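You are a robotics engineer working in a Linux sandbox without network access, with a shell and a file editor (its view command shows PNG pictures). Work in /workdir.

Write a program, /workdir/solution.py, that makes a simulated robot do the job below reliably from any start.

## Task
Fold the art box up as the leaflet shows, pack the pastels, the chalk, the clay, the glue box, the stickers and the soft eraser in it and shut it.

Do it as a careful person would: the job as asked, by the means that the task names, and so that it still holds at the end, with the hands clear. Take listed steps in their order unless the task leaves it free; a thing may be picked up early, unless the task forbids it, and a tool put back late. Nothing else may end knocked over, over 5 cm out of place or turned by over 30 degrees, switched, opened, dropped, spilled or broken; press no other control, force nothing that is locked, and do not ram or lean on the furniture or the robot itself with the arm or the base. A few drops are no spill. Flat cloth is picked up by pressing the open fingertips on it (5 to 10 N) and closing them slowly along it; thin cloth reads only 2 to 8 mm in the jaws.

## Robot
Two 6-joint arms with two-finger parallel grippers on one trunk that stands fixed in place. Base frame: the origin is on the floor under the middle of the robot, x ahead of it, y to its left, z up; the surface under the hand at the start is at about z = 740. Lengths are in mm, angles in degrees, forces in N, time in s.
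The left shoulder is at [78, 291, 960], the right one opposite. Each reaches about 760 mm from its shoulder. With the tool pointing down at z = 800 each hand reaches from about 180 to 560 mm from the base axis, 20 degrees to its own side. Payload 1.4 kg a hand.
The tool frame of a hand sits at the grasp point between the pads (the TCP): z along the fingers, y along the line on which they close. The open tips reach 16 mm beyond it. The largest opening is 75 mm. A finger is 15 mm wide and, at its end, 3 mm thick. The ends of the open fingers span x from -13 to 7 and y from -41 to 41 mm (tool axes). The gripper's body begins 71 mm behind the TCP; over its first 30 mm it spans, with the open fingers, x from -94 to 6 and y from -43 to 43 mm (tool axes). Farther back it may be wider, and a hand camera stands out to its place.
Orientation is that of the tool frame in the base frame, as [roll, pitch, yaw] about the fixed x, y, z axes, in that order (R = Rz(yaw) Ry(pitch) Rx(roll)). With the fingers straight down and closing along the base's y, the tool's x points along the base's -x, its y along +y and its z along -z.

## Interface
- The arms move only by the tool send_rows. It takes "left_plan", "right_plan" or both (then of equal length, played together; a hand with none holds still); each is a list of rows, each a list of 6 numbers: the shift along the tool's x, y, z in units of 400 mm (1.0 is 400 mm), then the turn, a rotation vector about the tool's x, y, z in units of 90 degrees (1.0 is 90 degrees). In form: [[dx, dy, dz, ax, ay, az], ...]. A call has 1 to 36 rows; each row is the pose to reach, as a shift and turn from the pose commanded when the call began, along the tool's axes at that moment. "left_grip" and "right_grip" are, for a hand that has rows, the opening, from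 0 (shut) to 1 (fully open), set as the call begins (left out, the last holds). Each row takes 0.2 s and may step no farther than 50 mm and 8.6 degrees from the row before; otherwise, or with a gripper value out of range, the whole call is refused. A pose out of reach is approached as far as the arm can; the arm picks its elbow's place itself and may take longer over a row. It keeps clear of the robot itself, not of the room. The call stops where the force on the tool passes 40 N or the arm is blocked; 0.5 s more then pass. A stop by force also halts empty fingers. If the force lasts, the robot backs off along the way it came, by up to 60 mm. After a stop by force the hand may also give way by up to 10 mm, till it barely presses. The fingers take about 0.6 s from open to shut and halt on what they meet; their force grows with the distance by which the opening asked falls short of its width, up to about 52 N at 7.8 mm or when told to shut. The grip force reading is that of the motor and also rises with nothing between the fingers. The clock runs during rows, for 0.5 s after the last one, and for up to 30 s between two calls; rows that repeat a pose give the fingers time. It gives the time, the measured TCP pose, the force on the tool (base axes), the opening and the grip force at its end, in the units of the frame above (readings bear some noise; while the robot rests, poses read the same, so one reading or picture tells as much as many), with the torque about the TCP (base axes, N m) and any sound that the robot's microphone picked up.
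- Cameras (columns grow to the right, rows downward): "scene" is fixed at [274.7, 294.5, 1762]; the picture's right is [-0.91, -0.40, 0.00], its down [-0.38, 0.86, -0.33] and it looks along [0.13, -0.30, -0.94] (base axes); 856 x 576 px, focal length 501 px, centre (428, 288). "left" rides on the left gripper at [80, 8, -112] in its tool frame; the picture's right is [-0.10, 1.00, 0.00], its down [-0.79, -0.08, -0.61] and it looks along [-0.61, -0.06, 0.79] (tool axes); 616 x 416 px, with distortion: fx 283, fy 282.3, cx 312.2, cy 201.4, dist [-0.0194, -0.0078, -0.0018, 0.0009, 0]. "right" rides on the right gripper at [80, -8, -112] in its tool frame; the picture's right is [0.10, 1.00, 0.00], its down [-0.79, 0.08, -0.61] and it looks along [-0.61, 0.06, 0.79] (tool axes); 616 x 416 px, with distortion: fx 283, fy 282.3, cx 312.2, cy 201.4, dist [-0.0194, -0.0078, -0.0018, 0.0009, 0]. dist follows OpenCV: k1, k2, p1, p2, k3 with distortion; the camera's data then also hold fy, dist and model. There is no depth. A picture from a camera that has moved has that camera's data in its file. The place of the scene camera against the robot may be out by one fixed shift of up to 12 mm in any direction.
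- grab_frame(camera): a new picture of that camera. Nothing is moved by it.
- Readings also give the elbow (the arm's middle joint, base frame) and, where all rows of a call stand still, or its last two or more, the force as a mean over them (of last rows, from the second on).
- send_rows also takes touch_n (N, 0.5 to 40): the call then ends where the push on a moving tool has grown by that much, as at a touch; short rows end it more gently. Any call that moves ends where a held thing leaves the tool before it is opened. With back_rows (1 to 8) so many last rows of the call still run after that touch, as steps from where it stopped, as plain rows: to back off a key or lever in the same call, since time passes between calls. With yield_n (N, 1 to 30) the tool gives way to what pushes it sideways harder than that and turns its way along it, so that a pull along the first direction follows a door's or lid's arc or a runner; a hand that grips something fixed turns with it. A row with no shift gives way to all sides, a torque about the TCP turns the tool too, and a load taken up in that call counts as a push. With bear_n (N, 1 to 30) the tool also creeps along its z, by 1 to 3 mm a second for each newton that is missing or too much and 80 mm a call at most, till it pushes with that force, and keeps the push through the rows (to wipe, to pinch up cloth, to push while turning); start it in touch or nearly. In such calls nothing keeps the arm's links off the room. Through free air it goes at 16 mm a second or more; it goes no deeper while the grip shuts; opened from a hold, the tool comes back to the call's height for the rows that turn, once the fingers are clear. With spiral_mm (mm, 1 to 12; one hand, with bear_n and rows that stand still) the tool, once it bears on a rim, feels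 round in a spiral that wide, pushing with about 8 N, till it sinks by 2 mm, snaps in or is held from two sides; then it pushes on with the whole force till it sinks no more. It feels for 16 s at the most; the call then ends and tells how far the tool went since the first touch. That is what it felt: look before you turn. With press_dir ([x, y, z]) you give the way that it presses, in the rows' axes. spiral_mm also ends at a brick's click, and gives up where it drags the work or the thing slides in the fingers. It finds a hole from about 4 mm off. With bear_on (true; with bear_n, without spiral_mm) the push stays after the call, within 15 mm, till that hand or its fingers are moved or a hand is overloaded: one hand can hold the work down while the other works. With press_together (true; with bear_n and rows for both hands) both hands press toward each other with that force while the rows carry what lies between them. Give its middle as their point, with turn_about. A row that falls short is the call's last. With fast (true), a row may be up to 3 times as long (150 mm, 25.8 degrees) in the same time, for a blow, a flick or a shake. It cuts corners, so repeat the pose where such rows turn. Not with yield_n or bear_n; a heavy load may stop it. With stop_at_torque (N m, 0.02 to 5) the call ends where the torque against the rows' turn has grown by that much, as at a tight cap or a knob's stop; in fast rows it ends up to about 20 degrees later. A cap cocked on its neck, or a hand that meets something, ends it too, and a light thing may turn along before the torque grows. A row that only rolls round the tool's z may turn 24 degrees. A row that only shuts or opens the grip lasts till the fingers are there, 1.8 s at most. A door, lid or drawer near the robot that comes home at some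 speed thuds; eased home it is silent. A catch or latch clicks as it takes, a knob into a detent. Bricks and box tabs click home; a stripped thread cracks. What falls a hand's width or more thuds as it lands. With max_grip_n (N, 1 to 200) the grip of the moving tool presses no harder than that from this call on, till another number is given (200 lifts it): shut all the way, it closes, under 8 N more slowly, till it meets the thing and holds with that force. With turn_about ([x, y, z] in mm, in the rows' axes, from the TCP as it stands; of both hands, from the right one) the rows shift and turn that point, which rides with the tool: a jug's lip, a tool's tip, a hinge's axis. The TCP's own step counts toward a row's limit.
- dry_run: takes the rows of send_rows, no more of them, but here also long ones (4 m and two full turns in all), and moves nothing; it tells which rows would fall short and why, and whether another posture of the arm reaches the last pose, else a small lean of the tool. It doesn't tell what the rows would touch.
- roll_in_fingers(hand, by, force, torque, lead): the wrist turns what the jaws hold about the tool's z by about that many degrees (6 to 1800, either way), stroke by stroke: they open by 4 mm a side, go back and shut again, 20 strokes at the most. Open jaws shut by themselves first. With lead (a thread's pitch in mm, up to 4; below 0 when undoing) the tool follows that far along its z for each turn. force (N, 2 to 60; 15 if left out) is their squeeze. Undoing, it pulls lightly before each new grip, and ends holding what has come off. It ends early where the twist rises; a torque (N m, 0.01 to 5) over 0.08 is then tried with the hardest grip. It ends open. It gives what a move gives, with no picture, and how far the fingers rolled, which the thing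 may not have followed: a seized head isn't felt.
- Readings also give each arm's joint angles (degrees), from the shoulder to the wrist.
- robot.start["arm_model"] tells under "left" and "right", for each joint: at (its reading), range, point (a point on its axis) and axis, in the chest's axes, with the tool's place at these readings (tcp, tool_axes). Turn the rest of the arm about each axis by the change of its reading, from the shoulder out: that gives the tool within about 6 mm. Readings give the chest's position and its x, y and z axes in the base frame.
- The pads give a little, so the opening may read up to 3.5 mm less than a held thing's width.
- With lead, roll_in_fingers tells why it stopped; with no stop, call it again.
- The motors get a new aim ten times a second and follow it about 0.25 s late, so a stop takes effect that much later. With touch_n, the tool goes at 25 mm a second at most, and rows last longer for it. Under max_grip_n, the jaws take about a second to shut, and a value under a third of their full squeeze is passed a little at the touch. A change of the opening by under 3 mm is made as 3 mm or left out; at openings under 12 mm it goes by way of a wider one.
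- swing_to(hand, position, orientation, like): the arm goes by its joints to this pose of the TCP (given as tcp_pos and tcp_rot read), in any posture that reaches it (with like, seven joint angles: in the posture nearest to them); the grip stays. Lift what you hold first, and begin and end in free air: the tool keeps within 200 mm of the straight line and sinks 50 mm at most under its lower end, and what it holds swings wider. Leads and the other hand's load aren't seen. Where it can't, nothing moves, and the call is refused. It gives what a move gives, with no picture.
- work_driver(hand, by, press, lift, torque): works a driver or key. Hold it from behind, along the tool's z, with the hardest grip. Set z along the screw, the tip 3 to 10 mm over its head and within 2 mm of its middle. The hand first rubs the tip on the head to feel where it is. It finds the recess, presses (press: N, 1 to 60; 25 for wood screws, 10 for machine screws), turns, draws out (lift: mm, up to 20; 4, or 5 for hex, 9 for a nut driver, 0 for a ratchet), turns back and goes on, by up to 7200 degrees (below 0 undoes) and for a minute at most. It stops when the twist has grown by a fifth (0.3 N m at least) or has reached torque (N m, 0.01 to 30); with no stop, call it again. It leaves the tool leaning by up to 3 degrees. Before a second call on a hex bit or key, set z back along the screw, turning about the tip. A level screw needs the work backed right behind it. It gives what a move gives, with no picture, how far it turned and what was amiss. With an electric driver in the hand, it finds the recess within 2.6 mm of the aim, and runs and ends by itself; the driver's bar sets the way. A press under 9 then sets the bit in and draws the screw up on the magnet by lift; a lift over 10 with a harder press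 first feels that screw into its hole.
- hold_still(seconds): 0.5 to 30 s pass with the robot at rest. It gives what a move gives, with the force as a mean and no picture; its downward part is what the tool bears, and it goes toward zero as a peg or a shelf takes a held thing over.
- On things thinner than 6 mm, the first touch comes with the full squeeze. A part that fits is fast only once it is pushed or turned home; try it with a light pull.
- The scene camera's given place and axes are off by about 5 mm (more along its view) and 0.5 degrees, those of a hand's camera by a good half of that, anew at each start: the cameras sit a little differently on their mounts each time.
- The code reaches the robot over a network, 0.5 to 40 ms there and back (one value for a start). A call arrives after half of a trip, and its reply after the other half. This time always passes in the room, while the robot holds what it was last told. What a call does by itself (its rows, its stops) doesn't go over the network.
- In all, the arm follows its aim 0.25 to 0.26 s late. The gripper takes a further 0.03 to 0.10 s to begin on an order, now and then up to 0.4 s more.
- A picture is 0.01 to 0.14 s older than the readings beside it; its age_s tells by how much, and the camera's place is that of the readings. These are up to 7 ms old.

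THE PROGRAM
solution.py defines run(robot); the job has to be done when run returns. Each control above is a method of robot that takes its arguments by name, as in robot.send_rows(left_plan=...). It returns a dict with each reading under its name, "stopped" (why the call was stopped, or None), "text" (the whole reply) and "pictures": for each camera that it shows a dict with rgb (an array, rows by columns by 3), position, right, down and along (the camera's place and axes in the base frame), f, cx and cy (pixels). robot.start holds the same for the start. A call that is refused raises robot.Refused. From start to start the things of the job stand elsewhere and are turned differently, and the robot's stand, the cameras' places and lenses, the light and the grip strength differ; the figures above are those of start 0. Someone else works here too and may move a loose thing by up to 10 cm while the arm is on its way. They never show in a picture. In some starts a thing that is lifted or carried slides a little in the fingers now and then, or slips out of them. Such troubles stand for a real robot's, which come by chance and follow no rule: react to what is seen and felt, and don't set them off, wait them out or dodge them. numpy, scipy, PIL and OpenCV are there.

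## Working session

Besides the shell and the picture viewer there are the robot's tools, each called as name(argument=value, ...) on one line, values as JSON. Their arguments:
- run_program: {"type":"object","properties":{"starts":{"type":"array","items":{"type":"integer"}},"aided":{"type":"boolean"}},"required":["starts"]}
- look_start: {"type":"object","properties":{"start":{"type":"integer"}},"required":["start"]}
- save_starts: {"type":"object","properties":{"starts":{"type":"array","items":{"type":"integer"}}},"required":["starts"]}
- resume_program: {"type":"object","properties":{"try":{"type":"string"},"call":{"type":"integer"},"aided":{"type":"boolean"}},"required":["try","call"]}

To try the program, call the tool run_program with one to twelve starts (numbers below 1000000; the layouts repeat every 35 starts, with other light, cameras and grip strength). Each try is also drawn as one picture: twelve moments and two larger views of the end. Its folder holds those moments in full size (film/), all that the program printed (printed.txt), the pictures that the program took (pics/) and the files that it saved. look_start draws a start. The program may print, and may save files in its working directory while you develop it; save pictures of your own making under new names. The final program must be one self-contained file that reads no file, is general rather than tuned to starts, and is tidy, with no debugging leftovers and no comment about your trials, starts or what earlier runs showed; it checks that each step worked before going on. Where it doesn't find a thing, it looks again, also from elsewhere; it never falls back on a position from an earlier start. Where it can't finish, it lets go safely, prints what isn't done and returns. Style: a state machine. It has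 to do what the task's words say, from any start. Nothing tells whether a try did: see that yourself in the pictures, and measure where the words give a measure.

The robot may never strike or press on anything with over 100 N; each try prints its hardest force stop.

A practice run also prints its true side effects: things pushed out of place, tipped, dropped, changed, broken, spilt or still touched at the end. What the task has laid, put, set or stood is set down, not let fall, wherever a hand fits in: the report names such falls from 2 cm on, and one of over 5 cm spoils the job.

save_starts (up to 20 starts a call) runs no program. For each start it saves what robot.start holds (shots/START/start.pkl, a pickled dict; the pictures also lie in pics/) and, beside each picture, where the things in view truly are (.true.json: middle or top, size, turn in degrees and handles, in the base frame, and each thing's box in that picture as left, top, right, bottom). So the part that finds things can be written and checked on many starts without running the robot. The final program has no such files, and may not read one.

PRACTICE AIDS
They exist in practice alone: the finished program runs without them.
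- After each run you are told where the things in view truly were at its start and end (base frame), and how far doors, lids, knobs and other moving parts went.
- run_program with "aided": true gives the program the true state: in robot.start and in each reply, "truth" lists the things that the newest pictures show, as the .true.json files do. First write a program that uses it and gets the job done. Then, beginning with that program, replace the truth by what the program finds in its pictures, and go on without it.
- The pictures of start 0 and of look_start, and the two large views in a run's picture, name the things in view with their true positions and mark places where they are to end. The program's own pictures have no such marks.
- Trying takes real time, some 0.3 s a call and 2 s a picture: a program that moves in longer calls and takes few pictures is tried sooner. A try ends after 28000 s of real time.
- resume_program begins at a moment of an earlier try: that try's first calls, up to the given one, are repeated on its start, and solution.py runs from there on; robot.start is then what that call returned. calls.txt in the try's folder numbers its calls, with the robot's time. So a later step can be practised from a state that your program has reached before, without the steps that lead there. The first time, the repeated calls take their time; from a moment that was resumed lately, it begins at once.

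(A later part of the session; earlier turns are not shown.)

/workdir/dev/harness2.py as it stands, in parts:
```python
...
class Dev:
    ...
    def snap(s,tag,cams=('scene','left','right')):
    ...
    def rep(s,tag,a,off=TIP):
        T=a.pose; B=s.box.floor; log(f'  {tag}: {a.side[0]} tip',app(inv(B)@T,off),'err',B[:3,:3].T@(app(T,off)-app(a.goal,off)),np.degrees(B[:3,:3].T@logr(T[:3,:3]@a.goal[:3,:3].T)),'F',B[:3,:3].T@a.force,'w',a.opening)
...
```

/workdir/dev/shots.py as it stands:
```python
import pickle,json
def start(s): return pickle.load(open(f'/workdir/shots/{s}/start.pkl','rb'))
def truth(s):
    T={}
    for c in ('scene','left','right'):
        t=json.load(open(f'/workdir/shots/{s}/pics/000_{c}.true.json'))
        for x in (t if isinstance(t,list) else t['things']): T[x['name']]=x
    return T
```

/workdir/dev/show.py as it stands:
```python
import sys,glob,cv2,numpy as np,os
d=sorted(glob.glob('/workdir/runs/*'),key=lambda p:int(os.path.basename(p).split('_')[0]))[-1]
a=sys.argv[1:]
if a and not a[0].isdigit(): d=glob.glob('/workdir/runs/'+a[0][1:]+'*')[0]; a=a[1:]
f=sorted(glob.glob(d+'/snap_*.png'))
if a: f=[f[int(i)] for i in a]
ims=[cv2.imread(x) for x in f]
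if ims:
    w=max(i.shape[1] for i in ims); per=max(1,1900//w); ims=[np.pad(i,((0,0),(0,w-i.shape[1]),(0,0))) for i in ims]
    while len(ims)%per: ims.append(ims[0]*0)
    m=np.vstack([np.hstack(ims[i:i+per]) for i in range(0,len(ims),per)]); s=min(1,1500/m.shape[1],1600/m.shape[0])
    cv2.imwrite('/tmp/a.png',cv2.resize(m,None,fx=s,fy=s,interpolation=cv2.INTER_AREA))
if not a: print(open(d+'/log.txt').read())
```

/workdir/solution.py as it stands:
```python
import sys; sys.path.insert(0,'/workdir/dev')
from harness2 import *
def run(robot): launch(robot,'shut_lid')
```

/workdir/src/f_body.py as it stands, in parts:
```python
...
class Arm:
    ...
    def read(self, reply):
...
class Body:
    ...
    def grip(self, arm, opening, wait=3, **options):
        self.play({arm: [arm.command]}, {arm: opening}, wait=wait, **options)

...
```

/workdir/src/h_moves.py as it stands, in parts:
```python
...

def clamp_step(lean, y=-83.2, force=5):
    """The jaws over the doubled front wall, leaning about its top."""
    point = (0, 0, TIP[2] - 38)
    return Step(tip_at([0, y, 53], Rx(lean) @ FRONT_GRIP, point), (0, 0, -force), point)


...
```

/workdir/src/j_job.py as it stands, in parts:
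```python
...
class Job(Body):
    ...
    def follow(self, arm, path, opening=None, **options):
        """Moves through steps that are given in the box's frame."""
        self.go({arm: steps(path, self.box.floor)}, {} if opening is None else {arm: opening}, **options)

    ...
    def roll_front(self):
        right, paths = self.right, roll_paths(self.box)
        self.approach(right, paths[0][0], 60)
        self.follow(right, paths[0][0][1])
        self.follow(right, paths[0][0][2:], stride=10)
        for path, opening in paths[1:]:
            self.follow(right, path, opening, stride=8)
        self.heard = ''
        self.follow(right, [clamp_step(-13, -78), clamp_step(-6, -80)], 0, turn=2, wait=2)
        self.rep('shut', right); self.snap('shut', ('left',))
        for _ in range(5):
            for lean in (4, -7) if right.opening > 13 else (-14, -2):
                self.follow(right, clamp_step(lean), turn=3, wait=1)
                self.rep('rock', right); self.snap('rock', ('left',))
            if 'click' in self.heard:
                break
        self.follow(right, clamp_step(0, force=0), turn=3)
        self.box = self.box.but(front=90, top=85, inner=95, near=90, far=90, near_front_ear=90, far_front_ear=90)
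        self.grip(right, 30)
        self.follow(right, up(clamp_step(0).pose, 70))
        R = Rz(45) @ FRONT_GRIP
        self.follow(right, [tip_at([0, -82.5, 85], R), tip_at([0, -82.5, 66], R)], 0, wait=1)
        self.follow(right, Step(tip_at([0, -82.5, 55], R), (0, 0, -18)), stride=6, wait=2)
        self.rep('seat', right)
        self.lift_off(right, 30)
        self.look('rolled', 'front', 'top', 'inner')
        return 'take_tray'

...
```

run_program(starts=[25], aided=true)

```text
start 25: the program ran to its end; ended at 273 s after 170 calls; force stops 0; side effects: art pastels on the floor; art box inner is still touched; picture: runs/035_start25/film.png
truly, at the start (base frame, mm): art box middle [461.0, -111.0, 741.0], turned 0.0 degrees; pastels middle [312.0, 308.0, 748.0], turned 93.0 degrees; art box inside top [461.0, -110.0, 743.0], turned 0.0 degrees; chalk middle [594.0, 296.0, 750.0], turned -97.0 degrees; clay middle [423.0, 337.0, 749.0], turned -167.0 degrees; glue box middle [413.0, -396.0, 750.0], turned 1.0 degrees; stickers middle [310.0, -307.0, 750.0], turned -9.0 degrees; soft eraser middle [554.0, -418.0, 748.0], turned -25.0 degrees; art box left front ear middle [332.0, -223.0, 741.0], turned to -0.0 degrees (shut 90.0, open 0.0); art box left side middle [333.0, -110.0, 741.0], turned to 0.0 degrees (shut 90.0, open 0.0); art box front wall middle [460.0, -225.0, 741.0], turned to -0.0 degrees (shut 90.0, open 0.0); art box wall top middle [460.0, -255.0, 741.0], turned to -0.0 degrees (shut 90.0, open 0.0); art box inner wall middle [460.0, -284.0, 741.0], turned to -0.0 degrees (shut 90.0, open 0.0); art box left back ear middle [334.0, 2.0, 741.0], turned to 0.0 degrees (shut 90.0, open 0.0); art box back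 wall middle [462.0, 2.0, 741.0], turned to -0.0 degrees (shut 90.0, open 0.0); art box right front ear middle [588.0, -225.0, 741.0], turned to -0.0 degrees (shut 90.0, open 0.0)
truly, at the end (base frame, mm): art box middle [458.0, 17.0, 742.0], turned -5.0 degrees; art box inside top [458.0, 19.0, 743.0], turned -5.0 degrees; chalk middle [617.0, 337.0, 750.0], turned -93.0 degrees; clay middle [400.0, 461.0, 749.0], turned -179.0 degrees; glue box middle [413.0, -396.0, 750.0], turned 1.0 degrees; stickers middle [310.0, -307.0, 750.0], turned -9.0 degrees; art box inner wall middle [444.0, -135.0, 768.0], turned to 65.5 degrees (shut 90.0, open 0.0); art box wall top middle [445.0, -126.0, 742.0], turned to 11.3 degrees (shut 90.0, open 0.0); art box front wall middle [448.0, -96.0, 741.0], turned to -0.0 degrees (shut 90.0, open 0.0); art box left front ear middle [372.0, -64.0, 773.0], turned to 81.2 degrees (shut 90.0, open 0.0); art box right front ear middle [527.0, -76.0, 772.0], turned to 83.3 degrees (shut 90.0, open 0.0); art box left side middle [351.0, 26.0, 768.0], turned to 78.9 degrees (shut 90.0, open 0.0); art box right side middle [563.0, 8.0, 768.0], turned to 80.8 degrees (shut 90.0, open 0.0); art box left back ear middle [387.0, 106.0, 773.0], turned to 90.8 degrees (shut 90.0, open 0.0); art box left lid wing middle [360.0, 251.0, 742.0], turned to 0.0 degrees (shut 90.0, open 0.0); art box right back ear middle [541.0, 93.0, 772.0], turned to 91.0 degrees (shut 90.0, open 0.0)
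truly, parts that move: art box left front ear turns from 90 (shut) to 0 (open) degrees: -0 at the start, -75.6 to 157.4 on the way, 81.2 at the end; art box left side turns from 90 (shut) to 0 (open) degrees: 0 at the start, 0 to 160.5 on the way, 78.9 at the end; art box front wall turns from 90 (shut) to 0 (open) degrees: -0 at the start, -0.1 to 90.5 on the way, -0 at the end; art box wall top turns from 90 (shut) to 0 (open) degrees: -0 at the start, -0 to 96.7 on the way, 11.3 at the end; art box inner wall turns from 90 (shut) to 0 (open) degrees: -0 at the start, -0 to 120.2 on the way, 65.5 at the end; art box left back ear turns from 90 (shut) to 0 (open) degrees: 0 at the start, -75.6 to 172 on the way, 90.8 at the end; art box back wall turns from 90 (shut) to 0 (open) degrees: -0 at the start, -0.4 to 14.8 on the way, -0.1 at the end; art box right front ear turns from 90 (shut) to 0 (open) degrees: -0 at the start, -73.2 to 157.6 on the way, 83.3 at the end
```

```bash
cd /workdir; python3 dev/show.py
```

```text
SNAP 0 start B [461.0, -111.0, 741.0] 0.0 tilt 0 
== carry_blank at call 17, 41 s, cpu 0.2
SNAP 1 carried B [411.0, -74.0, 742.0] -11.0 tilt 0 far=20
== raise_sides at call 30, 64 s, cpu 0.2
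SNAP 2 side B [410.0, -74.0, 741.0] -11.0 tilt 0 ffe=-38 fbe=-38 near=58
SNAP 3 side B [410.0, -74.0, 741.0] -11.0 tilt 0 near=86 nfe=-37 fbe=-38 nbe=-37
== front_ears at call 42, 106 s, cpu 0.3
plan 12 [410. -74.] -11 [ -0.1  -0.  -10. ] [ 6.2 -7.9 -0.1]
  grip: r tip [ 129.  -114.5   36.4] err [0.5 2.5 3.3] [ 0.2 -0.4 -0.1] F [-0.5  0.7  0.7] w 1.9
  bent: r tip [ 87.4 -43.2  36.9] err [1.5 0.1 3.2] [-0.2 -0.3  0.3] F [ 0.6 -0.4  1. ] w 1.9
SNAP 4 bent B [410.0, -74.0, 742.0] -11.0 tilt 0 ffe=158 fbe=-38 nbe=-37 near=86
SNAP 5 folded B [410.0, -74.0, 741.0] -11.0 tilt 0 ffe=84 fbe=-38 nbe=-37
plan -33 [409.7 -74.4] -11 [-1.  -2.1 -9.7] [-6.  -7.7  2.2]
  grip: r tip [-128.8 -116.2   32.2] err [0.8 1.2 0.5] [ 0.2  0.1 -0.2] F [ 0.1 -0.5  0.4] w 1.9
  bent: r tip [-64.6 -97.4  35.5] err [-1.4  0.5 -0.3] [-0.   0.5 -0.1] F [-1.  -0.9  1.9] w 2.1
SNAP 6 bent B [410.0, -75.0, 741.0] -11.0 tilt 0 nfe=70 near=86 fbe=-38 nbe=-37
SNAP 7 folded B [410.0, -75.0, 741.0] -11.0 tilt 0 nfe=30 fbe=-38 nbe=-37 near=86
plan 12 [409.7 -74.8] -10 [ 2.  -2.2 -9.5] [-4.7  8.3 -2.9]
  grip: r tip [ -81.2 -120.4   34.5] err [ 1.  -0.1 -0.5] [-0.2  0.   0.1] F [-0.3  0.4  0.5] w 1.9
  bent: r tip [-87.1 -41.5  34.3] err [ 0.8  1.8 -0.3] [ 0.3  0.1 -0.8] F [-0.   2.4 -2.6] w 1.9
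SNAP 8 bent B [409.0, -75.0, 741.0] -10.0 tilt 0 nfe=157 near=85 fbe=-38 nbe=-37
SNAP 9 folded B [409.0, -75.0, 741.0] -10.0 tilt 0 nfe=82 near=85 fbe=-38 nbe=-37
== raise_front at call 79, 162 s, cpu 0.9
SNAP 10 front B [409.0, -75.0, 741.0] -10.0 tilt 0 fbe=-38 nbe=-37 front=42 nfe=83
== roll_front at call 88, 179 s, cpu 0.2
  shut: r tip [ -2.4 -81.8  25.5] err [-2.4  2.2 10.3] [ 1.2  1.4 -0.5] F [-0.6 -2.7 10. ] w 9.1
SNAP 11 shut B [410.0, -75.0, 741.0] -10.0 tilt 0 top=59 inner=120 front=90 nfe=90 ffe=90 nbe=-37 fbe=-38
  rock: r tip [ -2.1 -81.3  30.5] err [-2.1 11.1 14.4] [ 5.   1.3 -0.5] F [-2.6 -5.4 10. ] w 10.2
SNAP 12 rock B [410.0, -75.0, 744.0] -10.0 tilt 2 top=63 inner=117 front=90 back=2 nfe=90 ffe=90 nbe=-37 fbe=-38
  rock: r tip [ -1.8 -81.8  25.3] err [-1.8  2.7 10.2] [ 0.9  0.9 -0. ] F [ 0.4 -0.1  9.5] w 8.2
SNAP 13 rock B [410.0, -75.0, 741.0] -10.0 tilt 0 top=59 inner=120 front=90 nfe=90 ffe=90 nbe=-37 fbe=-38
  rock: r tip [ -1.8 -81.   30.9] err [-1.8 11.4 14.8] [ 4.6  1.2 -0.4] F [-3.3 -5.9 11.4] w 10.4
SNAP 14 rock B [410.0, -75.0, 745.0] -10.0 tilt 2 top=68 inner=112 front=90 back=2 nfe=90 ffe=90 nbe=-37 fbe=-38
  rock: r tip [ -1.7 -81.4  25. ] err [-1.7  3.1 10. ] [1.  0.9 0.3] F [0.8 0.3 9.5] w 8.2
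SNAP 15 rock B [410.0, -75.0, 741.0] -10.0 tilt 0 inner=120 top=60 front=90 nfe=90 ffe=90 nbe=-37 fbe=-38
  rock: r tip [ -1.3 -80.4  32.1] err [-1.3 12.  16. ] [ 4.6  1.1 -0.3] F [-2.1 -4.5 11. ] w 10.2
SNAP 16 rock B [410.0, -75.0, 745.0] -10.0 tilt 3 top=68 inner=112 front=90 back=3 nfe=90 ffe=90 nbe=-37 fbe=-38
  rock: r tip [ -1.5 -81.3  24.9] err [-1.5  3.3  9.9] [0.9 0.8 0.3] F [1.6 0.3 9.1] w 8.2
SNAP 17 rock B [410.0, -75.0, 741.0] -10.0 tilt 0 inner=119 top=60 front=90 nfe=90 ffe=90 nbe=-37 fbe=-38
  rock: r tip [ -0.8 -80.5  31.3] err [-0.8 11.9 15.2] [ 4.7  1.1 -0.2] F [-4.4 -4.9 11.1] w 10.2
SNAP 18 rock B [411.0, -75.0, 745.0] -10.0 tilt 2 top=68 inner=112 front=90 back=2 nfe=90 ffe=90 nbe=-37 fbe=-38
  rock: r tip [ -0.4 -81.6  24.7] err [-0.4  2.9  9.7] [1.  0.9 0.3] F [ 0.9 -0.2 10.8] w 8.2
SNAP 19 rock B [411.0, -75.0, 741.0] -10.0 tilt 0 inner=119 top=60 front=90 nfe=90 ffe=90 nbe=-37 fbe=-38
  rock: r tip [ -0.6 -80.5  31.2] err [-0.6 11.8 15.1] [ 4.9  1.2 -0.1] F [-2.4 -4.7 10.5] w 10.2
SNAP 20 rock B [411.0, -75.0, 745.0] -10.0 tilt 2 top=68 inner=112 front=90 back=2 nfe=90 ffe=90 nbe=-37 fbe=-38
  rock: r tip [ -0.5 -80.9  24.8] err [-0.5  3.6  9.8] [1.  0.8 0.4] F [ 1.9 -0.4  9. ] w 8.2
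SNAP 21 rock B [411.0, -75.0, 741.0] -10.0 tilt 0 inner=119 top=60 front=90 nfe=90 ffe=90 nbe=-37 fbe=-38
  seat: r tip [ -1.5 -81.5  52. ] err [-1.5  1.  -3. ] [ 0.2  0.5 -0.1] F [-0.2 -0.4 16.1] w 0.0
SNAP 22 rolled B [411.0, -75.0, 741.0] -10.0 tilt 0 inner=70 top=49 front=52 nfe=87 ffe=87 nbe=-37 fbe=-38
== take_tray at call 125, 221 s, cpu 0.5
== back_ears at call 132, 228 s, cpu 0.0
plan 13 [410.7 -75. ] -10 [ 0.  -5.  -8.7] [ 0.   8.7 -5. ]
  half: l tip [-130.9  113.9   28.6] err [ 0.3 -2.5  1.7] [-0.4 -0.3 -0.2] F [-1.2 -0.5  0.1] w 62.7
SNAP 23 half B [411.0, -73.0, 742.0] -9.0 tilt 0 inner=70 nbe=20 top=32 front=-0 nfe=82 ffe=84 near=92
  swept: l tip [-117.9   95.9   30.4] err [-12.9  32.6   3.5] [5.8 3.4 3.6] F [-3.2  9.9 10.3] w 62.7
SNAP 24 swept B [411.0, -73.0, 741.0] -9.0 tilt 0 inner=70 nbe=79 top=32 front=-0 nfe=82 ffe=84 near=92
  pinched: l tip [-103.5   70.7   26.5] err [-3.5 23.7 -1.5] [3.9 1.  2.1] F [-2.4  7.   3.6] w 4.5
SNAP 25 pinched B [410.0, -73.0, 742.0] -9.0 tilt 0 inner=70 nbe=172 top=32 front=0 nfe=81 ffe=84
SNAP 26 ear B [409.0, -73.0, 742.0] -9.0 tilt 0 inner=71 top=31 front=0 near=79 nfe=81 ffe=84
plan 7 [370.  -5.] 2 [ 0.  -5.  -8.7] [ 0.   8.7 -5. ]
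   >> ['heard: thud, thud']
SNAP 27 presented B [373.0, 48.0, 742.0] 1.0 tilt 0 inner=75 top=16 nfe=81 ffe=83 near=79
  half: l tip [133.6 114.1  25.8] err [ 2.1 -2.4 -1.1] [-0.2 -0.6 -0.1] F [ 2.9 -0.3 -0.6] w 62.4
SNAP 28 half B [373.0, 48.0, 742.0] 1.0 tilt 0 inner=75 fbe=13 top=16 ffe=83 nfe=81 far=92
  swept: l tip [114.4  68.4  30.4] err [9.4 5.2 3.5] [ 1.2 -2.2  0. ] F [-3.2  1.3 -0.1] w 62.6
SNAP 29 swept B [373.0, 48.0, 742.0] 1.0 tilt 0 inner=75 fbe=140 top=16 far=86 nfe=81 ffe=83
  pinched: l tip [101.1  59.8  31.1] err [ 1.1 12.8  3.1] [ 0.8  0.2 -0.1] F [0.5 5.  3.4] w 6.1
SNAP 30 pinched B [374.0, 48.0, 742.0] 1.0 tilt 0 fbe=172 inner=75 top=16 nfe=81 ffe=83
SNAP 31 ear B [374.0, 48.0, 742.0] 1.0 tilt 0 inner=75 top=16 fbe=91 far=81 nfe=81 ffe=83 near=79
== raise_lid at call 158, 262 s, cpu 0.7
plan 4 [ 445. -130.] -6 [ 6.4 -7.5 -1.5] [-7.7 -6.3 -1.2]
SNAP 32 presented B [452.0, -41.0, 742.0] -5.0 tilt 0 inner=70 top=14 nfe=81 ffe=83 near=79 far=81
SNAP 33 tilted B [458.0, 17.0, 742.0] -5.0 tilt 0 inner=66 top=11 nfe=81 ffe=83 near=79 far=81
                                  ~~~~~~~~~~~~~~~~^^
  File "/workdir/src/j_job.py", line 227, in raise_lid
    self.fold(self.left, 'flap', FLAP_GRIPS, courses)
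    ~~~~~~~~~^^^^^^^^^^^^^^^^^^^^^^^^^^^^^^^^^^^^^^^^
  File "/workdir/src/j_job.py", line 127, in fold
    self.travel(arm, entry @ pose([0, 0, -FOLD_ENTRY]), FOLD_OPENING)
    ~~~~~~~~~~~^^^^^^^^^^^^^^^^^^^^^^^^^^^^^^^^^^^^^^^^^^^^^^^^^^^^^^
  File "/workdir/src/f_body.py", line 156, in travel
    way, spare = self.route(arm, goal, max(arm.opening, opening or 0))
                 ~~~~~~~~~~^^^^^^^^^^^^^^^^^^^^^^^^^^^^^^^^^^^^^^^^^^^
  File "/workdir/dev/harness2.py", line 49, in route
    r=super().route(a,g,w)
  File "/workdir/src/f_body.py", line 126, in route
    raise Trouble(f'a pose is out of reach of the {arm.side} arm')
lib.Trouble: a pose is out of reach of the left arm
```

View /workdir/runs/035_start25/film.png

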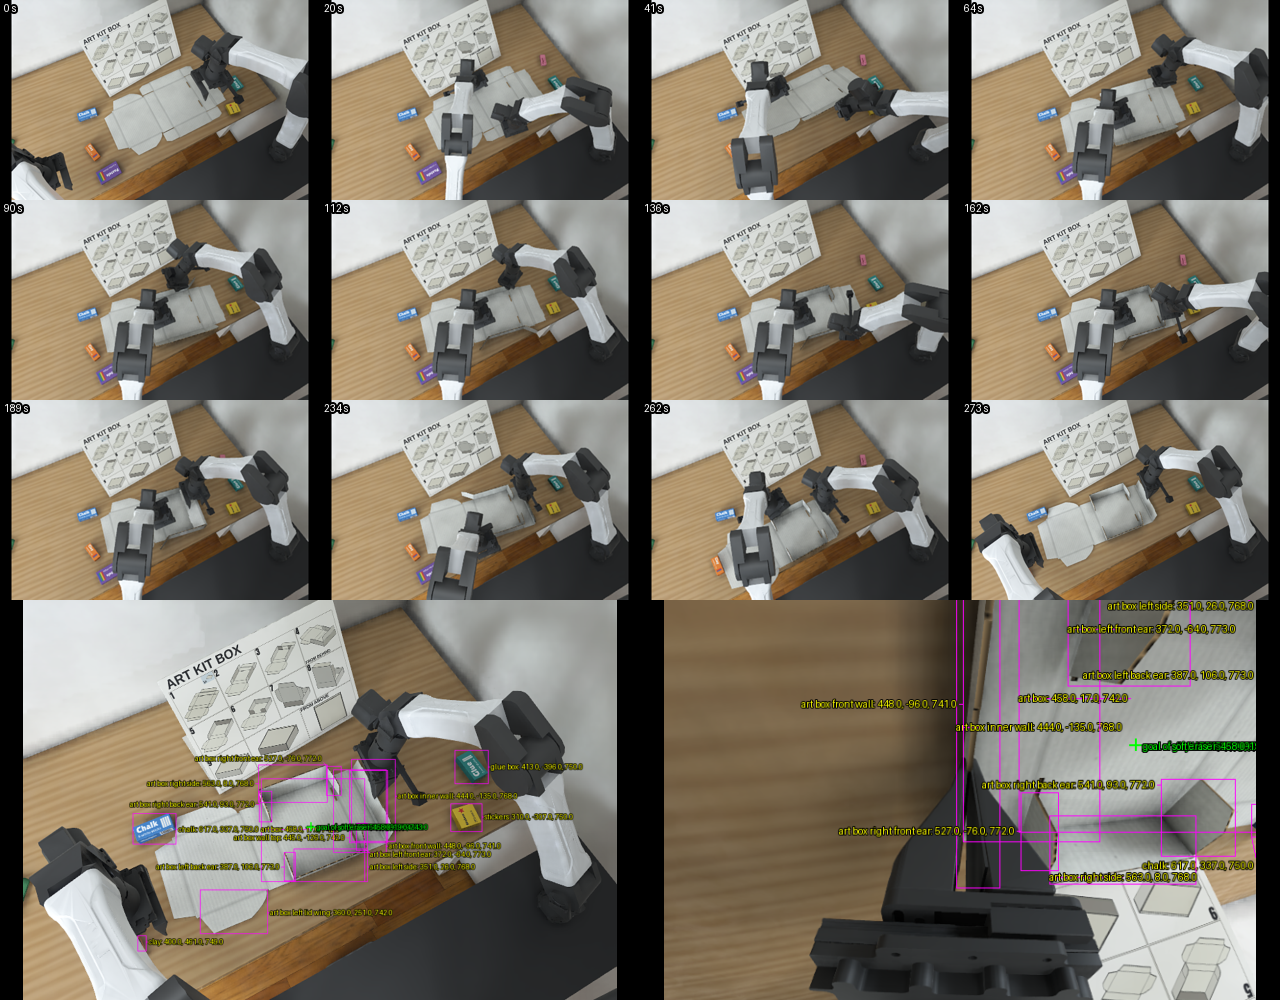

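```bash
cd /workdir; cat dev/job.py; for r in 032 033 034; do echo "== $r"; cat runs/${r}_start25/log.txt | tail -40; done; python3 dev/show.py 11 12 13 14 15 16
```

```text
from harness import *
LEAN=-19
def about(p,R): return pose(p,R)@pose(-np.asarray(p,float))
class Job(Dev,Bot):
    first='hook_near'
    def P(s,n,**ang): return frames(s.B,{**s.ang,**{k.replace('_',' '):v for k,v in ang.items()}})[n]
    def press(s,a,p,R,force,w=0):
        G=s.B@tip(p,R); s.travel(a,up(G,70)); s.go({a:up(G,8)},{a:w},hold=1)
        s.go({a:[G,(G,[0,0,-force],TP)]},step=5,hold=1); s.rep('press',a)
    def leave(s,a,h=80,w=None): s.go({a:[up(a.true(),5),up(a.true(),h)]},{} if w is None else {a:w})
    def hook(s,a,E,reach,steps,m=1,push=4.5,w=40):
        """E: frame on the table under the middle of the edge, x into the card"""
        OF=(-7.3,m*w/2,14); R0=aim(DOWN,[0,-m,0])
        def G(th,lean,roll,psi,adv=0,z=0):
            r=reach-adv; return E@tip([reach-r*cos(th),0,r*sin(th)+z],Rz(-psi*m)@Ry(-lean)@Rx(roll*m)@R0,OF)
        F=lambda th,P,u:E[:3,:3]@[P*cos(th)+u*sin(th),0,-P*sin(th)+u*cos(th)]
        s.travel(a,G(0,8,-4,8,-10,70),w); s.go({a:G(0,8,-4,8,-8,10)},hold=1)
        s.go({a:[G(0,8,-4,8,-8),(G(0,8,-4,8,-8),F(0,0,-3),OF)]},hold=1,step=5); s.rep('down',a,OF)
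        s.go({a:[(G(0,8,-4,8),F(0,0,-3),OF),(G(0,8,-4,8),F(0,push,-3),OF)]},hold=1,step=5); s.rep('in',a,OF)
        for part in [steps]:
            s.go({a:[(G(th,lean,roll,psi,adv),F(th,P,u),OF) for th,lean,roll,psi,P,u,adv in part]},step=8,turn=5); s.rep('hooked',a,OF)
    def hook_near(s):
        L,R=s.L,s.R; s.look('start')
        s.travel(R,pose([300,-300,900],aim(DOWN,[-1,0,0])))
        s.press(L,[126,65,1.4],aim([0.33,-0.7,-1],[0,1,0]),18)
        s.hook(R,s.B@pose([-154.3,-15,-1.4]),255.8,((4,8,-4,8,4.5,.5,0),(4,8,25,8,4.5,.5,0),(7,18,25,-3,4.5,.7,0),(15,22,25,-3,4,1,3),(22,35,28,0,2,1.5,10),(25,42,28,0,0,1.5,28))); s.snap('hooked')
        s.go({R:R.true()@pose([0,18,0])},{R:0},hold=4,step=5); s.rep('grip',R); s.snap('grip')
        return 'crease_far'
    def crease_far(s):
        L,R=s.L,s.R; G0=R.true()
        s.go({R:[s.B@about([101.5,0,0],Ry(d))@inv(s.B)@G0 for d in (7,14,21,29)]},hold=1); s.rep('creased',R); s.snap('creased')
        s.go({R:[s.B@about([101.5,0,0],Ry(d))@inv(s.B)@G0 for d in (21,14,9)]})
        s.leave(L,30); s.go({L:pose([-60,120,130])@L.true()}); s.snap('free')
        return 'fold_near'
    def fold_near(s):
        L,R=s.L,s.R; W=pose([400,-72,741.4],Rz(-10))
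        def N(a,B,h=0): return up(pinch(frames(B,{'near':a})['near'],24,15,28,1),h)
        s.go({R:N(75,s.B,45)}); s.go({R:[N(90,W,30),N(90,W,-2)]},hold=1); s.B=W; s.snap('carried')
        s.go({R:[N(a,W,-3) for a in (100,110,120)]},hold=1); s.rep('bent',R)
        s.go({R:[N(a,W,-1) for a in (105,90,75,64)]},hold=1); s.grip(R,30,4); s.go({R:R.goal@pose([0,0,-50])}); s.look('near up',('scene','right'),expect={'far':20,'near':62})
        return 'fold_far'
    def hold_floor(s,p,z,x,force=20,w=60):
        s.press(s.L,[*p,1.4],aim(z,x),force,w)
    def push_side(s,side,a0):
        R=s.R; w=40; k=1 if side=='far' else -1; X=k*s.B[:3,0]
        def turned(t): return pinch(s.P(side,**{side:t}),0,0,28,-k)[:3,:3]
        y=w/2*np.sign(turned(90)[:,1]@X); OF=(5,y,TIP)
        def G(a,t,z,out=0,F=0):
            Rt=turned(t); E=app(s.P(side,**{side:a}),[52.8,-20*k,0])
            off=(-3,y,TIP-(E[2]-TABLE-z)/-Rt[2,2]); g=tip(E+out*X,Rt,off)
            return (g,F*(cos(t)*-DOWN-sin(t)*X),off) if F else g
        def H(a,F=0,n=-1.4,u=42):
            E=s.P(side,**{side:a}); g=tip(app(E,[u,-15*k,n]),turned(90),OF)
            return (g,E[:3,2]*F,OF) if F else g
        if a0<40:
            s.travel(R,up(G(a0,80,6,10),70),w); s.go({R:G(a0,80,6,10)},hold=1)
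            s.go({R:[G(a0,80,5,0,2),G(35,80,10,0,6),G(50,80,17,0,8),G(70,85,24,0,7),G(88,90,32,0,6),H(100,6,u=34),H(112,6,u=34)]},step=8); s.rep('pulled',R,OF); s.snap('pulled',('right',))
            s.go({R:[H(95,2,u=34),G(75,90,34),G(a0:=58,90,34,6)]},step=8)
        else:
            s.travel(R,up(G(a0,90,34,12),45),w); s.go({R:G(a0,90,34,12)})
        s.go({R:[G(a0,90,36),G(80,90,42,0,1.5),H(92,2.5)]},step=8); s.rep('upright',R,OF); s.snap('upright',('right',))
        for p in ([H(105,4),H(120,5.5),H(135,6.5)],[H(145,11),H(155,17)],[H(165,21)]):
            s.go({R:p},step=8,hold=1); s.rep('over',R,OF); s.snap('over',('right',))
        s.go({R:[H(150,8),H(135,3),H(120,2),H(105,1),H(92),H(84,n=-5)]},step=8); s.go({R:up(H(84,n=-8),45)}); s.look(side+' up',('scene','left','right'),expect={side:88})
    def fold_far(s):
        L,R=s.L,s.R; s.travel(R,s.B@tip([60,-120,120],aim([0,.3,-1],[0,-1,0])))
        s.hold_floor([0,78],[0.2,-0.7,-1],[0,1,0])
        s.push_side('far',20); s.push_side('near',s.ang['near'])
        return 'front_ears'
    def twist_ear(s,a,side,ear):
        sa=s.ang[side]; now=s.ang.get(ear,0); top=0
        def G(e,c,lean,at=None,back=0,t=sa):
            E=s.P(ear,**{side:t,ear:e}); u=np.sign(E[2,1]); R=E[:3,:3]@aim([0,-u,0],[c,0,0])@Ry(lean)
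            if at is not None: E=s.P(ear,**{side:t,ear:at})
            return tip(app(E,[43,u*(7+back),0]),R)
        def score(c,lean,e0):
            e=e0
            if min(s.margin(a,[G(e0,c,lean,now,h) for h in (0,50)],40),s.margin(a,[G(e0,c,lean)],3))<3: return -99,
            while e<158 and s.margin(a,[G(min(e+10,158),c,lean)],3)>2: e=min(e+10,158)
            return e-(e0-now)*.3-abs(lean)*.1,c,lean,e0,e
        for _ in range(2):
            m,c,lean,e0,e1=max(score(c,l,now+d) for c in (1,-1) for l in (-15,0,12) for d in (0,10,20)); log('  ear pose',m,c,lean,e0,e1)
            s.travel(a,G(e0,c,lean,now,50),40); s.go({a:G(e0,c,lean,now)},hold=1); s.go({a:G(e0,c,lean)},{a:0},hold=3); s.rep('grip',a)
            s.go({a:[G(e,c,lean) for e in np.linspace(e0,e1,12)]},hold=1); s.rep('bent',a); s.snap('bent',('left','right')); now=e1/2+5
            s.go({a:[G(e,c,lean) for e in np.linspace(e1,now,6)]},hold=1); s.grip(a,25,3); s.go({a:G(now,c,lean,back=50)}); s.ang[ear]=now
            if e1>140: break
    def front_ears(s):
        for side in ('far','near'):
            s.twist_ear(s.R,side,side+' front ear'); s.look(side+' ear',('scene','left','right'),expect={side+' front ear':85})
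        return 'raise_front'
    def raise_front(s):
        L,R=s.L,s.R
        s.hook(R,s.B@pose([0,-196.6,-1.4],Rz(90)),110,((7,8,-4,8,7,1.5,0),(7,8,25,8,7,1.5,0),(11,18,25,-3,7,2,0),(22,25,20,-3,5,3,5),(40,30,10,0,2,3,14),(65,20,0,0,0,3,18),(92,0,0,0,0,3,20)),-1,7)
        s.snap('raised'); s.go({R:[s.B@pose([0,-25,0])@inv(s.B)@R.goal,s.B@pose([0,-50,40])@inv(s.B)@R.goal]},step=10); s.look('let go',('scene','left','right'),expect={'front':50})
        return 'roll_front'
    def roll_front(s):
        L,R=s.L,s.R; R0=aim(DOWN,[-1,0,0])
        def G(f,phi,lean,w,N=0,u=38,shift=(0,0,0)):
            E=s.P('inner',front=f,top=phi/2,inner=phi/2); off=(-3,w/2+1.5,TIP)
            g=tip(app(E,[u,0,-3])+s.B[:3,:3]@shift,s.B[:3,:3]@Rx(lean)@R0,off)
            return (g,E[:3,2]*N,off) if N else g
        w=60; f0=s.ang['front']
        s.travel(R,G(f0,0,30,w,shift=(0,-32,40)),w); s.go({R:G(f0,0,30,w,shift=(0,-30,-4))})
        s.go({R:[G(f0,0,30,w),G(60,0,30,w,1.5),G(75,0,30,w,2),G(90,0,30,w,3)]},step=12); s.rep('up',R,(-3,w/2+1.5,TIP)); s.snap('up',('left','right'))
        s.go({R:[G(90,p,l,w,7,40) for p,l in ((15,30),(30,28),(45,26),(60,22),(75,18),(90,14),(105,8))]},step=10); s.rep('roll',R,(-3,w/2+1.5,TIP)); s.snap('roll',('left','right'))
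        for p,lean,w in ((120,0,56),(135,-8,50),(150,-14,42)):
            s.go({R:[G(90,p,lean,w,7,40)]},{R:w},step=8); s.rep('roll',R,(-3,w/2+1.5,TIP)); s.snap('roll',('left','right'))
        return 'lock_front'
    def lock_front(s):
        R=s.R; R0=aim(DOWN,[-1,0,0])
        def G(lean,y=-83.2,F=5):
            off=(0,0,TIP-36); return s.B@tip([0,y,53],Rx(lean)@R0,off),[0,0,-F],off
        s.go({R:G(-13,-78)},{R:0},hold=4,max_grip_n=15); s.rep('shut',R); s.snap('shut',('left','right'))
        for lean in (-8,-3,2,7):
            s.go({R:G(lean,-81)},hold=1,turn=3); s.rep('rock',R); s.snap('rock',('left','right'))
        s.grip(R,0,3,max_grip_n=200); s.rep('full',R); s.snap('full',('left','right'))
        for lean in (0,-7,7,0):
            s.go({R:G(lean)},hold=1,turn=3); s.rep('rock',R); s.snap('rock',('left','right'))
        s.grip(R,40,3,max_grip_n=200); s.go({R:up(R.goal,70)}); s.look('rolled',('scene','left','right'))
        return 'back_ears'
    def back_ears(s):
        L,R=s.L,s.R; R0=aim(DOWN,[-1,0,0])
        def G(lean,y=-83.2,F=5,x=0):
            off=(0,0,TIP-42); return s.B@tip([x,y,53],Rx(lean)@R0,off),[0,0,-F],off
        s.go({R:G(0,F=0)},{R:30},hold=1)
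        r=s.grip(R,0,5,max_grip_n=4); s.rep('light',R); s.snap('light',('left',)); log(r['text'],list(r))
        r=s.go({R:G(-4)},hold=2,turn=1); s.rep('light',R); s.snap('light',('left',))
        r=s.grip(R,0,5,max_grip_n=12); s.rep('light',R); s.snap('light',('left',))
        r=s.go({R:G(-12)},hold=2,turn=1); s.rep('light',R); s.snap('light',('left',))
        r=s.go({R:G(0)},hold=2,turn=2); s.rep('light',R); s.snap('light',('left',))
        s.grip(R,40,3,max_grip_n=200); s.snap('open',('left',))
        off=(0,21.5,TIP)
        def H(z,F): return s.B@tip([0,-77,z],Rx(-10)@R0,off),F,off
        s.go({R:H(15,[0,0,0])},hold=1)
        for F in ([0,-4,-3],[0,-8,-6],[0,-14,-10]):
            s.go({R:H(15,F)},hold=1,step=5); s.rep('one',R,off); s.snap('one',('left',))
        s.go({R:[G(0,F=0),up(G(0)[0],70)]},step=10); s.look('pressed')
        return 'x'
== 032
resume /workdir/runs/030_start25/ck_roll_front_200.50.pkl 200.5
  up: r tip [ -0.8 -84.9  99.1] err [-0.8  4.7  1.2] [1.  0.3 0.1] F [-0.  -1.4  0.4] w 59.8
SNAP 0 up B [409. -74.] -10.7 tilt 1 inner=3 top=4 front=87 nfe=89 ffe=89 fbe=-37 nbe=-38
  roll: r tip [ -0.7 -48.3  44.3] err [-0.7 -6.5 -5.5] [-1.   0.2 -0.1] F [-1.1  0.5  4.7] w 60.2
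SNAP 1 roll B [409. -74.] -10.7 tilt 0 top=94 inner=13 front=87 nfe=89 ffe=89 fbe=-37 nbe=-38
  roll: r tip [ -1.2 -51.2  36.7] err [-1.2 -6.6 -2.4] [-1.3  0.3  0. ] F [-1.   0.5  5.5] w 56.3
SNAP 2 roll B [409. -74.] -10.7 tilt 0 top=97 inner=22 front=88 nfe=90 ffe=90 fbe=-37 nbe=-38
  roll: r tip [ -1.  -57.6  29.2] err [-1.  -7.6 -0.4] [-1.3  0.1  0.1] F [-0.5  2.7  4.5] w 50.7
SNAP 3 roll B [409. -74.] -10.7 tilt 0 top=97 inner=39 front=88 nfe=90 ffe=90 fbe=-37 nbe=-38
  roll: r tip [ -0.6 -66.4  24.2] err [-0.6 -9.   2.5] [-1.5  0.4 -0.2] F [0.3 3.9 3.9] w 41.9
SNAP 4 roll B [409. -74.] -10.7 tilt 0 top=97 front=89 inner=57 nfe=90 ffe=90 fbe=-37 nbe=-38
== lock_front at call 132, 215 s
  shut: r tip [ -0.1 -79.1  16.8] err [-0.1  7.  -1.1] [ 1.4  0.  -0.5] F [-0.   1.   5.2] w 29.6
SNAP 5 shut B [409. -74.] -10.7 tilt 0 inner=63 front=89 top=96 nfe=90 ffe=90 fbe=-37 nbe=-38
  rock: r tip [ -0.5 -77.7  15.8] err [-0.5  8.3 -1.5] [ 1.6  0.3 -0.4] F [-3.3 -0.7  5.3] w 25.3
SNAP 6 rock B [409. -74.] -10.7 tilt 0 inner=68 front=90 top=92 nfe=90 ffe=90 fbe=-37 nbe=-38
  rock: r tip [  0.3 -77.4  15.2] err [ 0.3  5.5 -1.8] [ 0.7 -0.  -0.2] F [0.7 1.3 3.3] w 23.0
SNAP 7 rock B [409. -74.] -10.7 tilt 0 inner=66 front=89 top=94 nfe=90 ffe=90 fbe=-37 nbe=-38
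  rock: r tip [ -0.1 -76.9  14.6] err [-0.1  2.9 -2.4] [ 0.1  0.1 -0.2] F [0.9 1.5 3.6] w 21.8
SNAP 8 rock B [409. -74.] -10.7 tilt 0 inner=67 front=89 top=94 nfe=90 ffe=90 fbe=-37 nbe=-38
  rock: r tip [ -0.3 -76.8  14.8] err [-0.3 -0.2 -2.5] [-0.8  0.  -0.2] F [0.7 0.2 3.2] w 21.4
SNAP 9 rock B [409. -74.] -10.7 tilt 0 inner=68 front=89 top=94 nfe=90 ffe=90 fbe=-37 nbe=-38
  full: r tip [ -0.9 -77.1  14.9] err [-0.9 -0.5 -2.3] [0.2 0.4 0.1] F [ 0.1 -1.3  3.8] w 17.6
SNAP 10 full B [409. -74.] -10.7 tilt 0 inner=84 front=89 top=83 nfe=90 ffe=90 fbe=-37 nbe=-38
  rock: r tip [ -1.  -77.5  17.7] err [-1.   5.7  0.7] [2.6 0.6 0.1] F [-1.3 -2.9  4.9] w 17.0
SNAP 11 rock B [409. -74.] -10.7 tilt 1 inner=86 front=89 top=81 nfe=90 ffe=90 fbe=-37 nbe=-38
  rock: r tip [ -0.7 -81.2  19. ] err [-0.7  6.4  1.7] [ 2.6  0.8 -0.5] F [-2.6 -2.   5.5] w 9.0
SNAP 12 rock B [409. -74.] -10.7 tilt 1 inner=110 front=90 top=70 nfe=90 ffe=90 fbe=-37 nbe=-38
  rock: r tip [  0.  -82.1  16.8] err [ 0.  -3.2 -0.5] [-3.4 -0.5  0.1] F [3.3 6.  8.2] w 9.1
SNAP 13 rock B [409. -74.] -10.7 tilt 0 inner=114 front=90 top=66 nfe=90 ffe=90 fbe=-37 nbe=-38
  rock: r tip [ -0.  -82.7  16.4] err [-0.   0.5 -0.6] [ 0.1 -0.5  0.1] F [-2.8 -1.   4.3] w 8.3
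SNAP 14 rock B [409. -74.] -10.7 tilt 0 inner=110 front=90 top=71 nfe=90 ffe=90 fbe=-37 nbe=-38
SNAP 15 rolled B [409.1 -74.1] -10.7 tilt 0 top=70 inner=109 front=90 fbe=-37 nbe=-38 far=90
== back_ears at call 166, 233 s
== 033
resume /workdir/runs/032_start25/ck_back_ears_233.00.pkl 233.0
  above: r tip [  0.7 -81.9  69.1] err [0.7 0.6 3.1] [ 0.2 -0.4 -0.4] F [ 0.3 -0.7  0.6] w 0.0
  press: r tip [ -0.9 -82.6  55.4] err [-0.9 -0.1 -0.6] [-0.  -0.2 -0.2] F [ 0.8 -0.   4.8] w 0.0
SNAP 0 press B [409.  -74.1] -10.7 tilt 0 top=70 inner=109 front=90 nfe=90 ffe=90 fbe=-37 nbe=-38
  press: r tip [ -1.2 -82.6  54.8] err [-1.2 -0.1 -1.2] [-0.  -0.  -0.2] F [ 0.2 -0.6  9.9] w 0.0
SNAP 1 press B [409.  -74.1] -10.7 tilt 0 top=70 inner=108 front=90 nfe=90 ffe=90 fbe=-37 nbe=-38
  press: r tip [ -1.1 -82.9  54.4] err [-1.1 -0.4 -1.6] [-0.2  0.3 -0.3] F [-0.5 -0.2 13.5] w 0.0
SNAP 2 press B [409.  -74.1] -10.7 tilt 0 top=70 inner=108 front=90 nfe=90 ffe=90 fbe=-37 nbe=-38
  press: r tip [ -1.2 -83.   54.1] err [-1.2 -0.5 -1.9] [-0.2  0.3 -0.2] F [-0.4 -0.8 19.1] w 0.0
SNAP 3 press B [409.  -74.1] -10.7 tilt 0 top=70 inner=108 front=90 nfe=90 ffe=90 fbe=-37 nbe=-38
  press: r tip [ -1.2 -83.1  53.7] err [-1.2 -0.6 -2.3] [-0.2  0.3 -0.3] F [ 0.1  0.4 23.1] w 0.0
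SNAP 4 press B [409.  -74.1] -10.7 tilt 0 top=70 inner=108 front=90 nfe=90 ffe=90 fbe=-37 nbe=-38
  press: r tip [ -2.6 -84.3  52.1] err [-2.6 -1.8 -3.9] [-0.3  0.6 -0.3] F [-1.1  0.4 28.6] w 0.0
SNAP 5 press B [409.  -74.1] -10.7 tilt 0 top=70 inner=108 front=90 nfe=90 ffe=90 fbe=-37 nbe=-38
SNAP 6 pressed B [409.  -74.1] -10.7 tilt 0 top=70 inner=108 front=90 fbe=-37 nbe=-38 nfe=90 ffe=90
== x at call 181, 247 s
== 034
time_s: 237.7
left_tcp_pos: [417.7, 15.1, 758.7]
left_tcp_rot: [171.8, 35.5, 78.6]
left_wrist_force: [0.9, 0.6, 22.9]
left_mean force: [0.84, 0.82, 22.86]
left_wrist_torque: [0.04, 0.63, -0.04]
left_grip_width: 59.5
left_grasp_force: 0.0
left_joint angles: [32.6, 41.8, 0.0, 104.4, 10.8, 61.0, -60.1]
left_elbow: [224.9, 193.9, 1157.0]
right_tcp_pos: [392.0, -157.1, 769.6]
right_tcp_rot: [179.7, -0.8, 171.8]
right_wrist_force: [-0.6, -0.2, 0.3]
right_mean force: [-0.14, 0.05, 0.4]
right_wrist_torque: [0.0, 0.03, 0.04]
right_grip_width: 8.5
right_grasp_force: 39.3
right_joint angles: [19.7, 42.1, 0.0, 97.2, 41.3, 89.4, 28.0]
right_elbow: [245.2, -233.0, 1156.1]
right joints allow a turn about the tool's z of: [90.0, -150.0]
chest position: [-0.2, -0.0, 960.0]
chest axes: [[1.0, 0.0, 0.0003], [0.0, 1.0, 0.0], [-0.0003, 0.0, 1.0]] ['stopped', 'text', 'time_s', 'left_tcp_pos', 'left_tcp_rot', 'left_wrist_force', 'left_mean force', 'left_wrist_torque', 'left_grip_width', 'left_grasp_force', 'left_joint angles', 'left_elbow', 'right_tcp_pos', 'right_tcp_rot', 'right_wrist_force', 'right_mean force', 'right_wrist_torque', 'right_grip_width', 'right_grasp_force', 'right_joint angles', 'right_elbow', "right joints allow a turn about the tool's z of", 'chest position', 'chest axes', 'truth', 'pictures']
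  light: r tip [ -0.4 -82.4  11.1] err [-0.4  3.7 -0. ] [ 1.8  0.2 -0.2] F [-2.3 -1.6  4.5] w 8.6
SNAP 1 light B [409.  -74.2] -10.6 tilt 0 inner=108 front=90 top=72 fbe=-37 nbe=-38 near=90 far=90
  light: r tip [ -0.5 -82.5  11.2] err [-0.5  3.7  0.1] [ 1.8  0.2 -0.2] F [-1.9 -1.3  4.3] w 8.6
SNAP 2 light B [409.  -74.2] -10.6 tilt 0 inner=108 front=90 top=72 fbe=-37 nbe=-38 near=90 far=90
   >> ['heard: click, click']
  light: r tip [ -0.6 -83.4  12.1] err [-0.6  8.5  0.1] [ 3.3  0.7 -0.5] F [-0.8 -2.2  3.7] w 12.3
SNAP 3 light B [409.  -74.2] -10.6 tilt 0 inner=101 front=90 top=79 fbe=-37 nbe=-38 near=90 far=90
  light: r tip [  0.4 -83.    9.4] err [ 0.4  0.2 -1.6] [-0.3 -0.2 -0.3] F [1.8 1.1 3.9] w 9.3
SNAP 4 light B [409.  -74.2] -10.6 tilt 0 front=90 inner=101 top=79 fbe=-37 nbe=-38 near=90 far=90
SNAP 5 open B [409.  -74.2] -10.6 tilt 0 front=90 inner=100 top=79 fbe=-37 nbe=-38 near=90
  one: r tip [  1.3 -79.   14.7] err [ 1.3 -2.  -0.3] [-0.7 -0.4  0. ] F [0.4 2.7 2. ] w 40.5
SNAP 6 one B [409.1 -74.1] -10.7 tilt 0 front=90 inner=100 top=80 fbe=-37 nbe=-38 far=90
  one: r tip [  2.  -80.9  12.1] err [ 2.  -3.9 -2.9] [-1.  -0.6  0. ] F [-0.1  7.2  2.9] w 40.8
SNAP 7 one B [409.1 -74.1] -10.7 tilt 0 front=90 inner=100 top=80 fbe=-37 nbe=-38 far=90
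  one: r tip [  2.3 -83.   11. ] err [ 2.3 -6.  -4. ] [-1.5 -0.6 -0.1] F [-1.7 12.1  6.9] w 41.1
SNAP 8 one B [409.1 -74.3] -10.6 tilt 0 front=90 inner=100 top=80 fbe=-37 nbe=-38 far=90
SNAP 9 pressed B [409.1 -74.7] -10.6 tilt 0 top=80 inner=99 front=90 fbe=-37 nbe=-38 far=90
== x at call 187, 259 s
```

View /tmp/a.png

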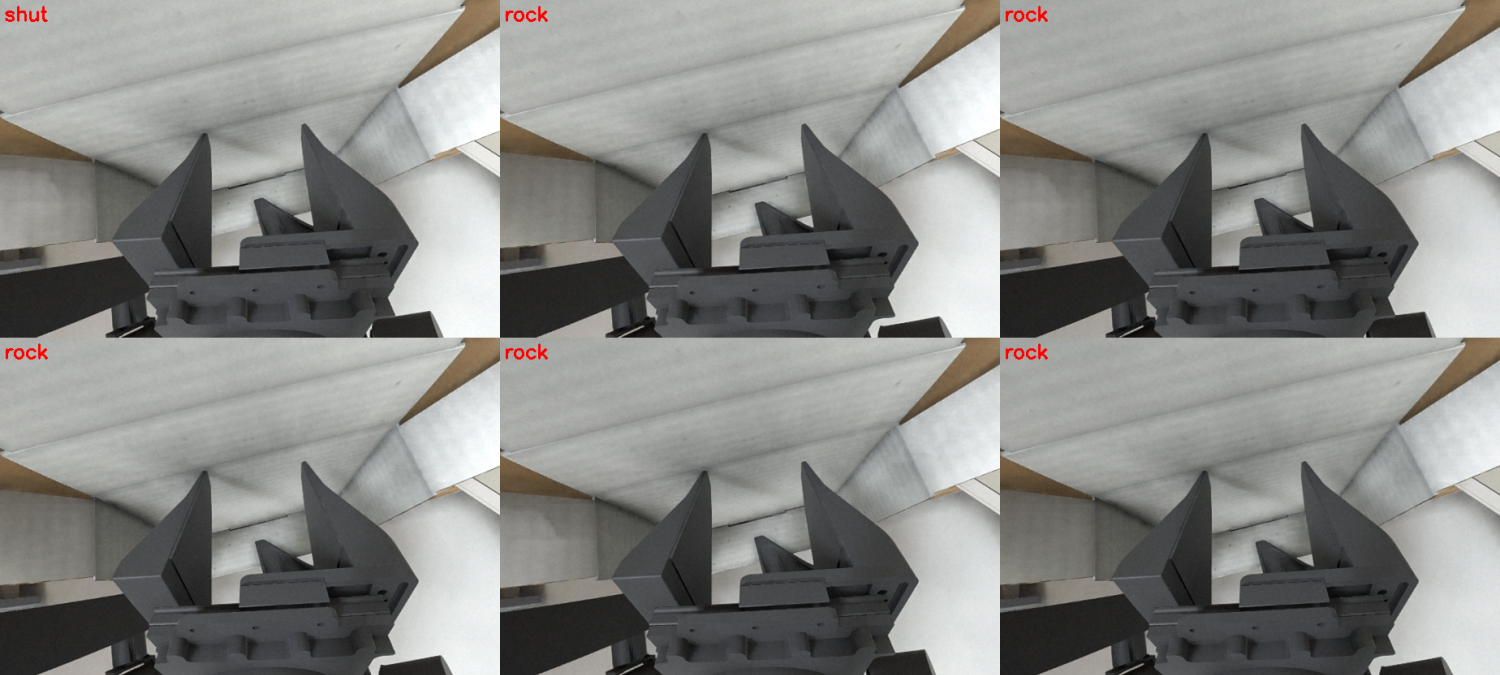

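```bash
cd /workdir; python3 - <<'E'
import re
p='src/h_moves.py'; s=open(p).read()
s=s.replace('''def clamp_step(lean, y=-83.2, force=5):
    """The jaws over the doubled front wall, leaning about its top."""
    point = (0, 0, TIP[2] - 38)''','''def clamp_step(depth, lean=0, force=0, y=-83.2):
    """The jaws that deep over the doubled front wall, leaning about its top."""
    point = (0, 0, TIP[2] - depth)''')
open(p,'w').write(s)
p='src/j_job.py'; s=open(p).read()
a=s.index("        self.heard = ''\n"); b=s.index("        self.box = self.box.but(front=90, top=85")
s=s[:a]+'''        return 'lock_front'

    def lock_front(self):
        right = self.right
        self.heard = ''
        for _ in range(3):
            self.follow(right, [clamp_step(29, -13, 3, -78), clamp_step(29, -5, 3, -81)], 0, turn=2, wait=2, max_grip_n=200)
            self.rep('shut', right); self.snap('shut', ('left',))
            self.follow(right, clamp_step(29, 0), 0, turn=3, wait=4, max_grip_n=6)
            self.rep('light', right); self.snap('light', ('left',))
            self.follow(right, clamp_step(36, 0, 14), stride=5, wait=2)
            self.rep('slid', right); self.snap('slid', ('left',))
            self.follow(right, clamp_step(36, -8, 12), turn=3, wait=1)
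            self.rep('rock', right); self.snap('rock', ('left',))
            if 'click' in self.heard:
                break
        self.follow(right, clamp_step(38), turn=3)
'''+s[b:]
s=s.replace("self.grip(right, 30)\n        self.follow(right, up(clamp_step(0).pose, 70))","self.grip(right, 30, max_grip_n=200)\n        self.follow(right, up(clamp_step(38).pose, 70))")
open(p,'w').write(s)
E
python3 dev/mk2.py take_tray roll_front
```

```text
resume 035_start25 call 88
resume /workdir/runs/035_start25/k2_roll_front_179.10.pkl 179.1
== lock_front at call 94, 11 s, cpu 0.0
== take_tray at call 104, 29 s, cpu 0.0
 mock ok
```

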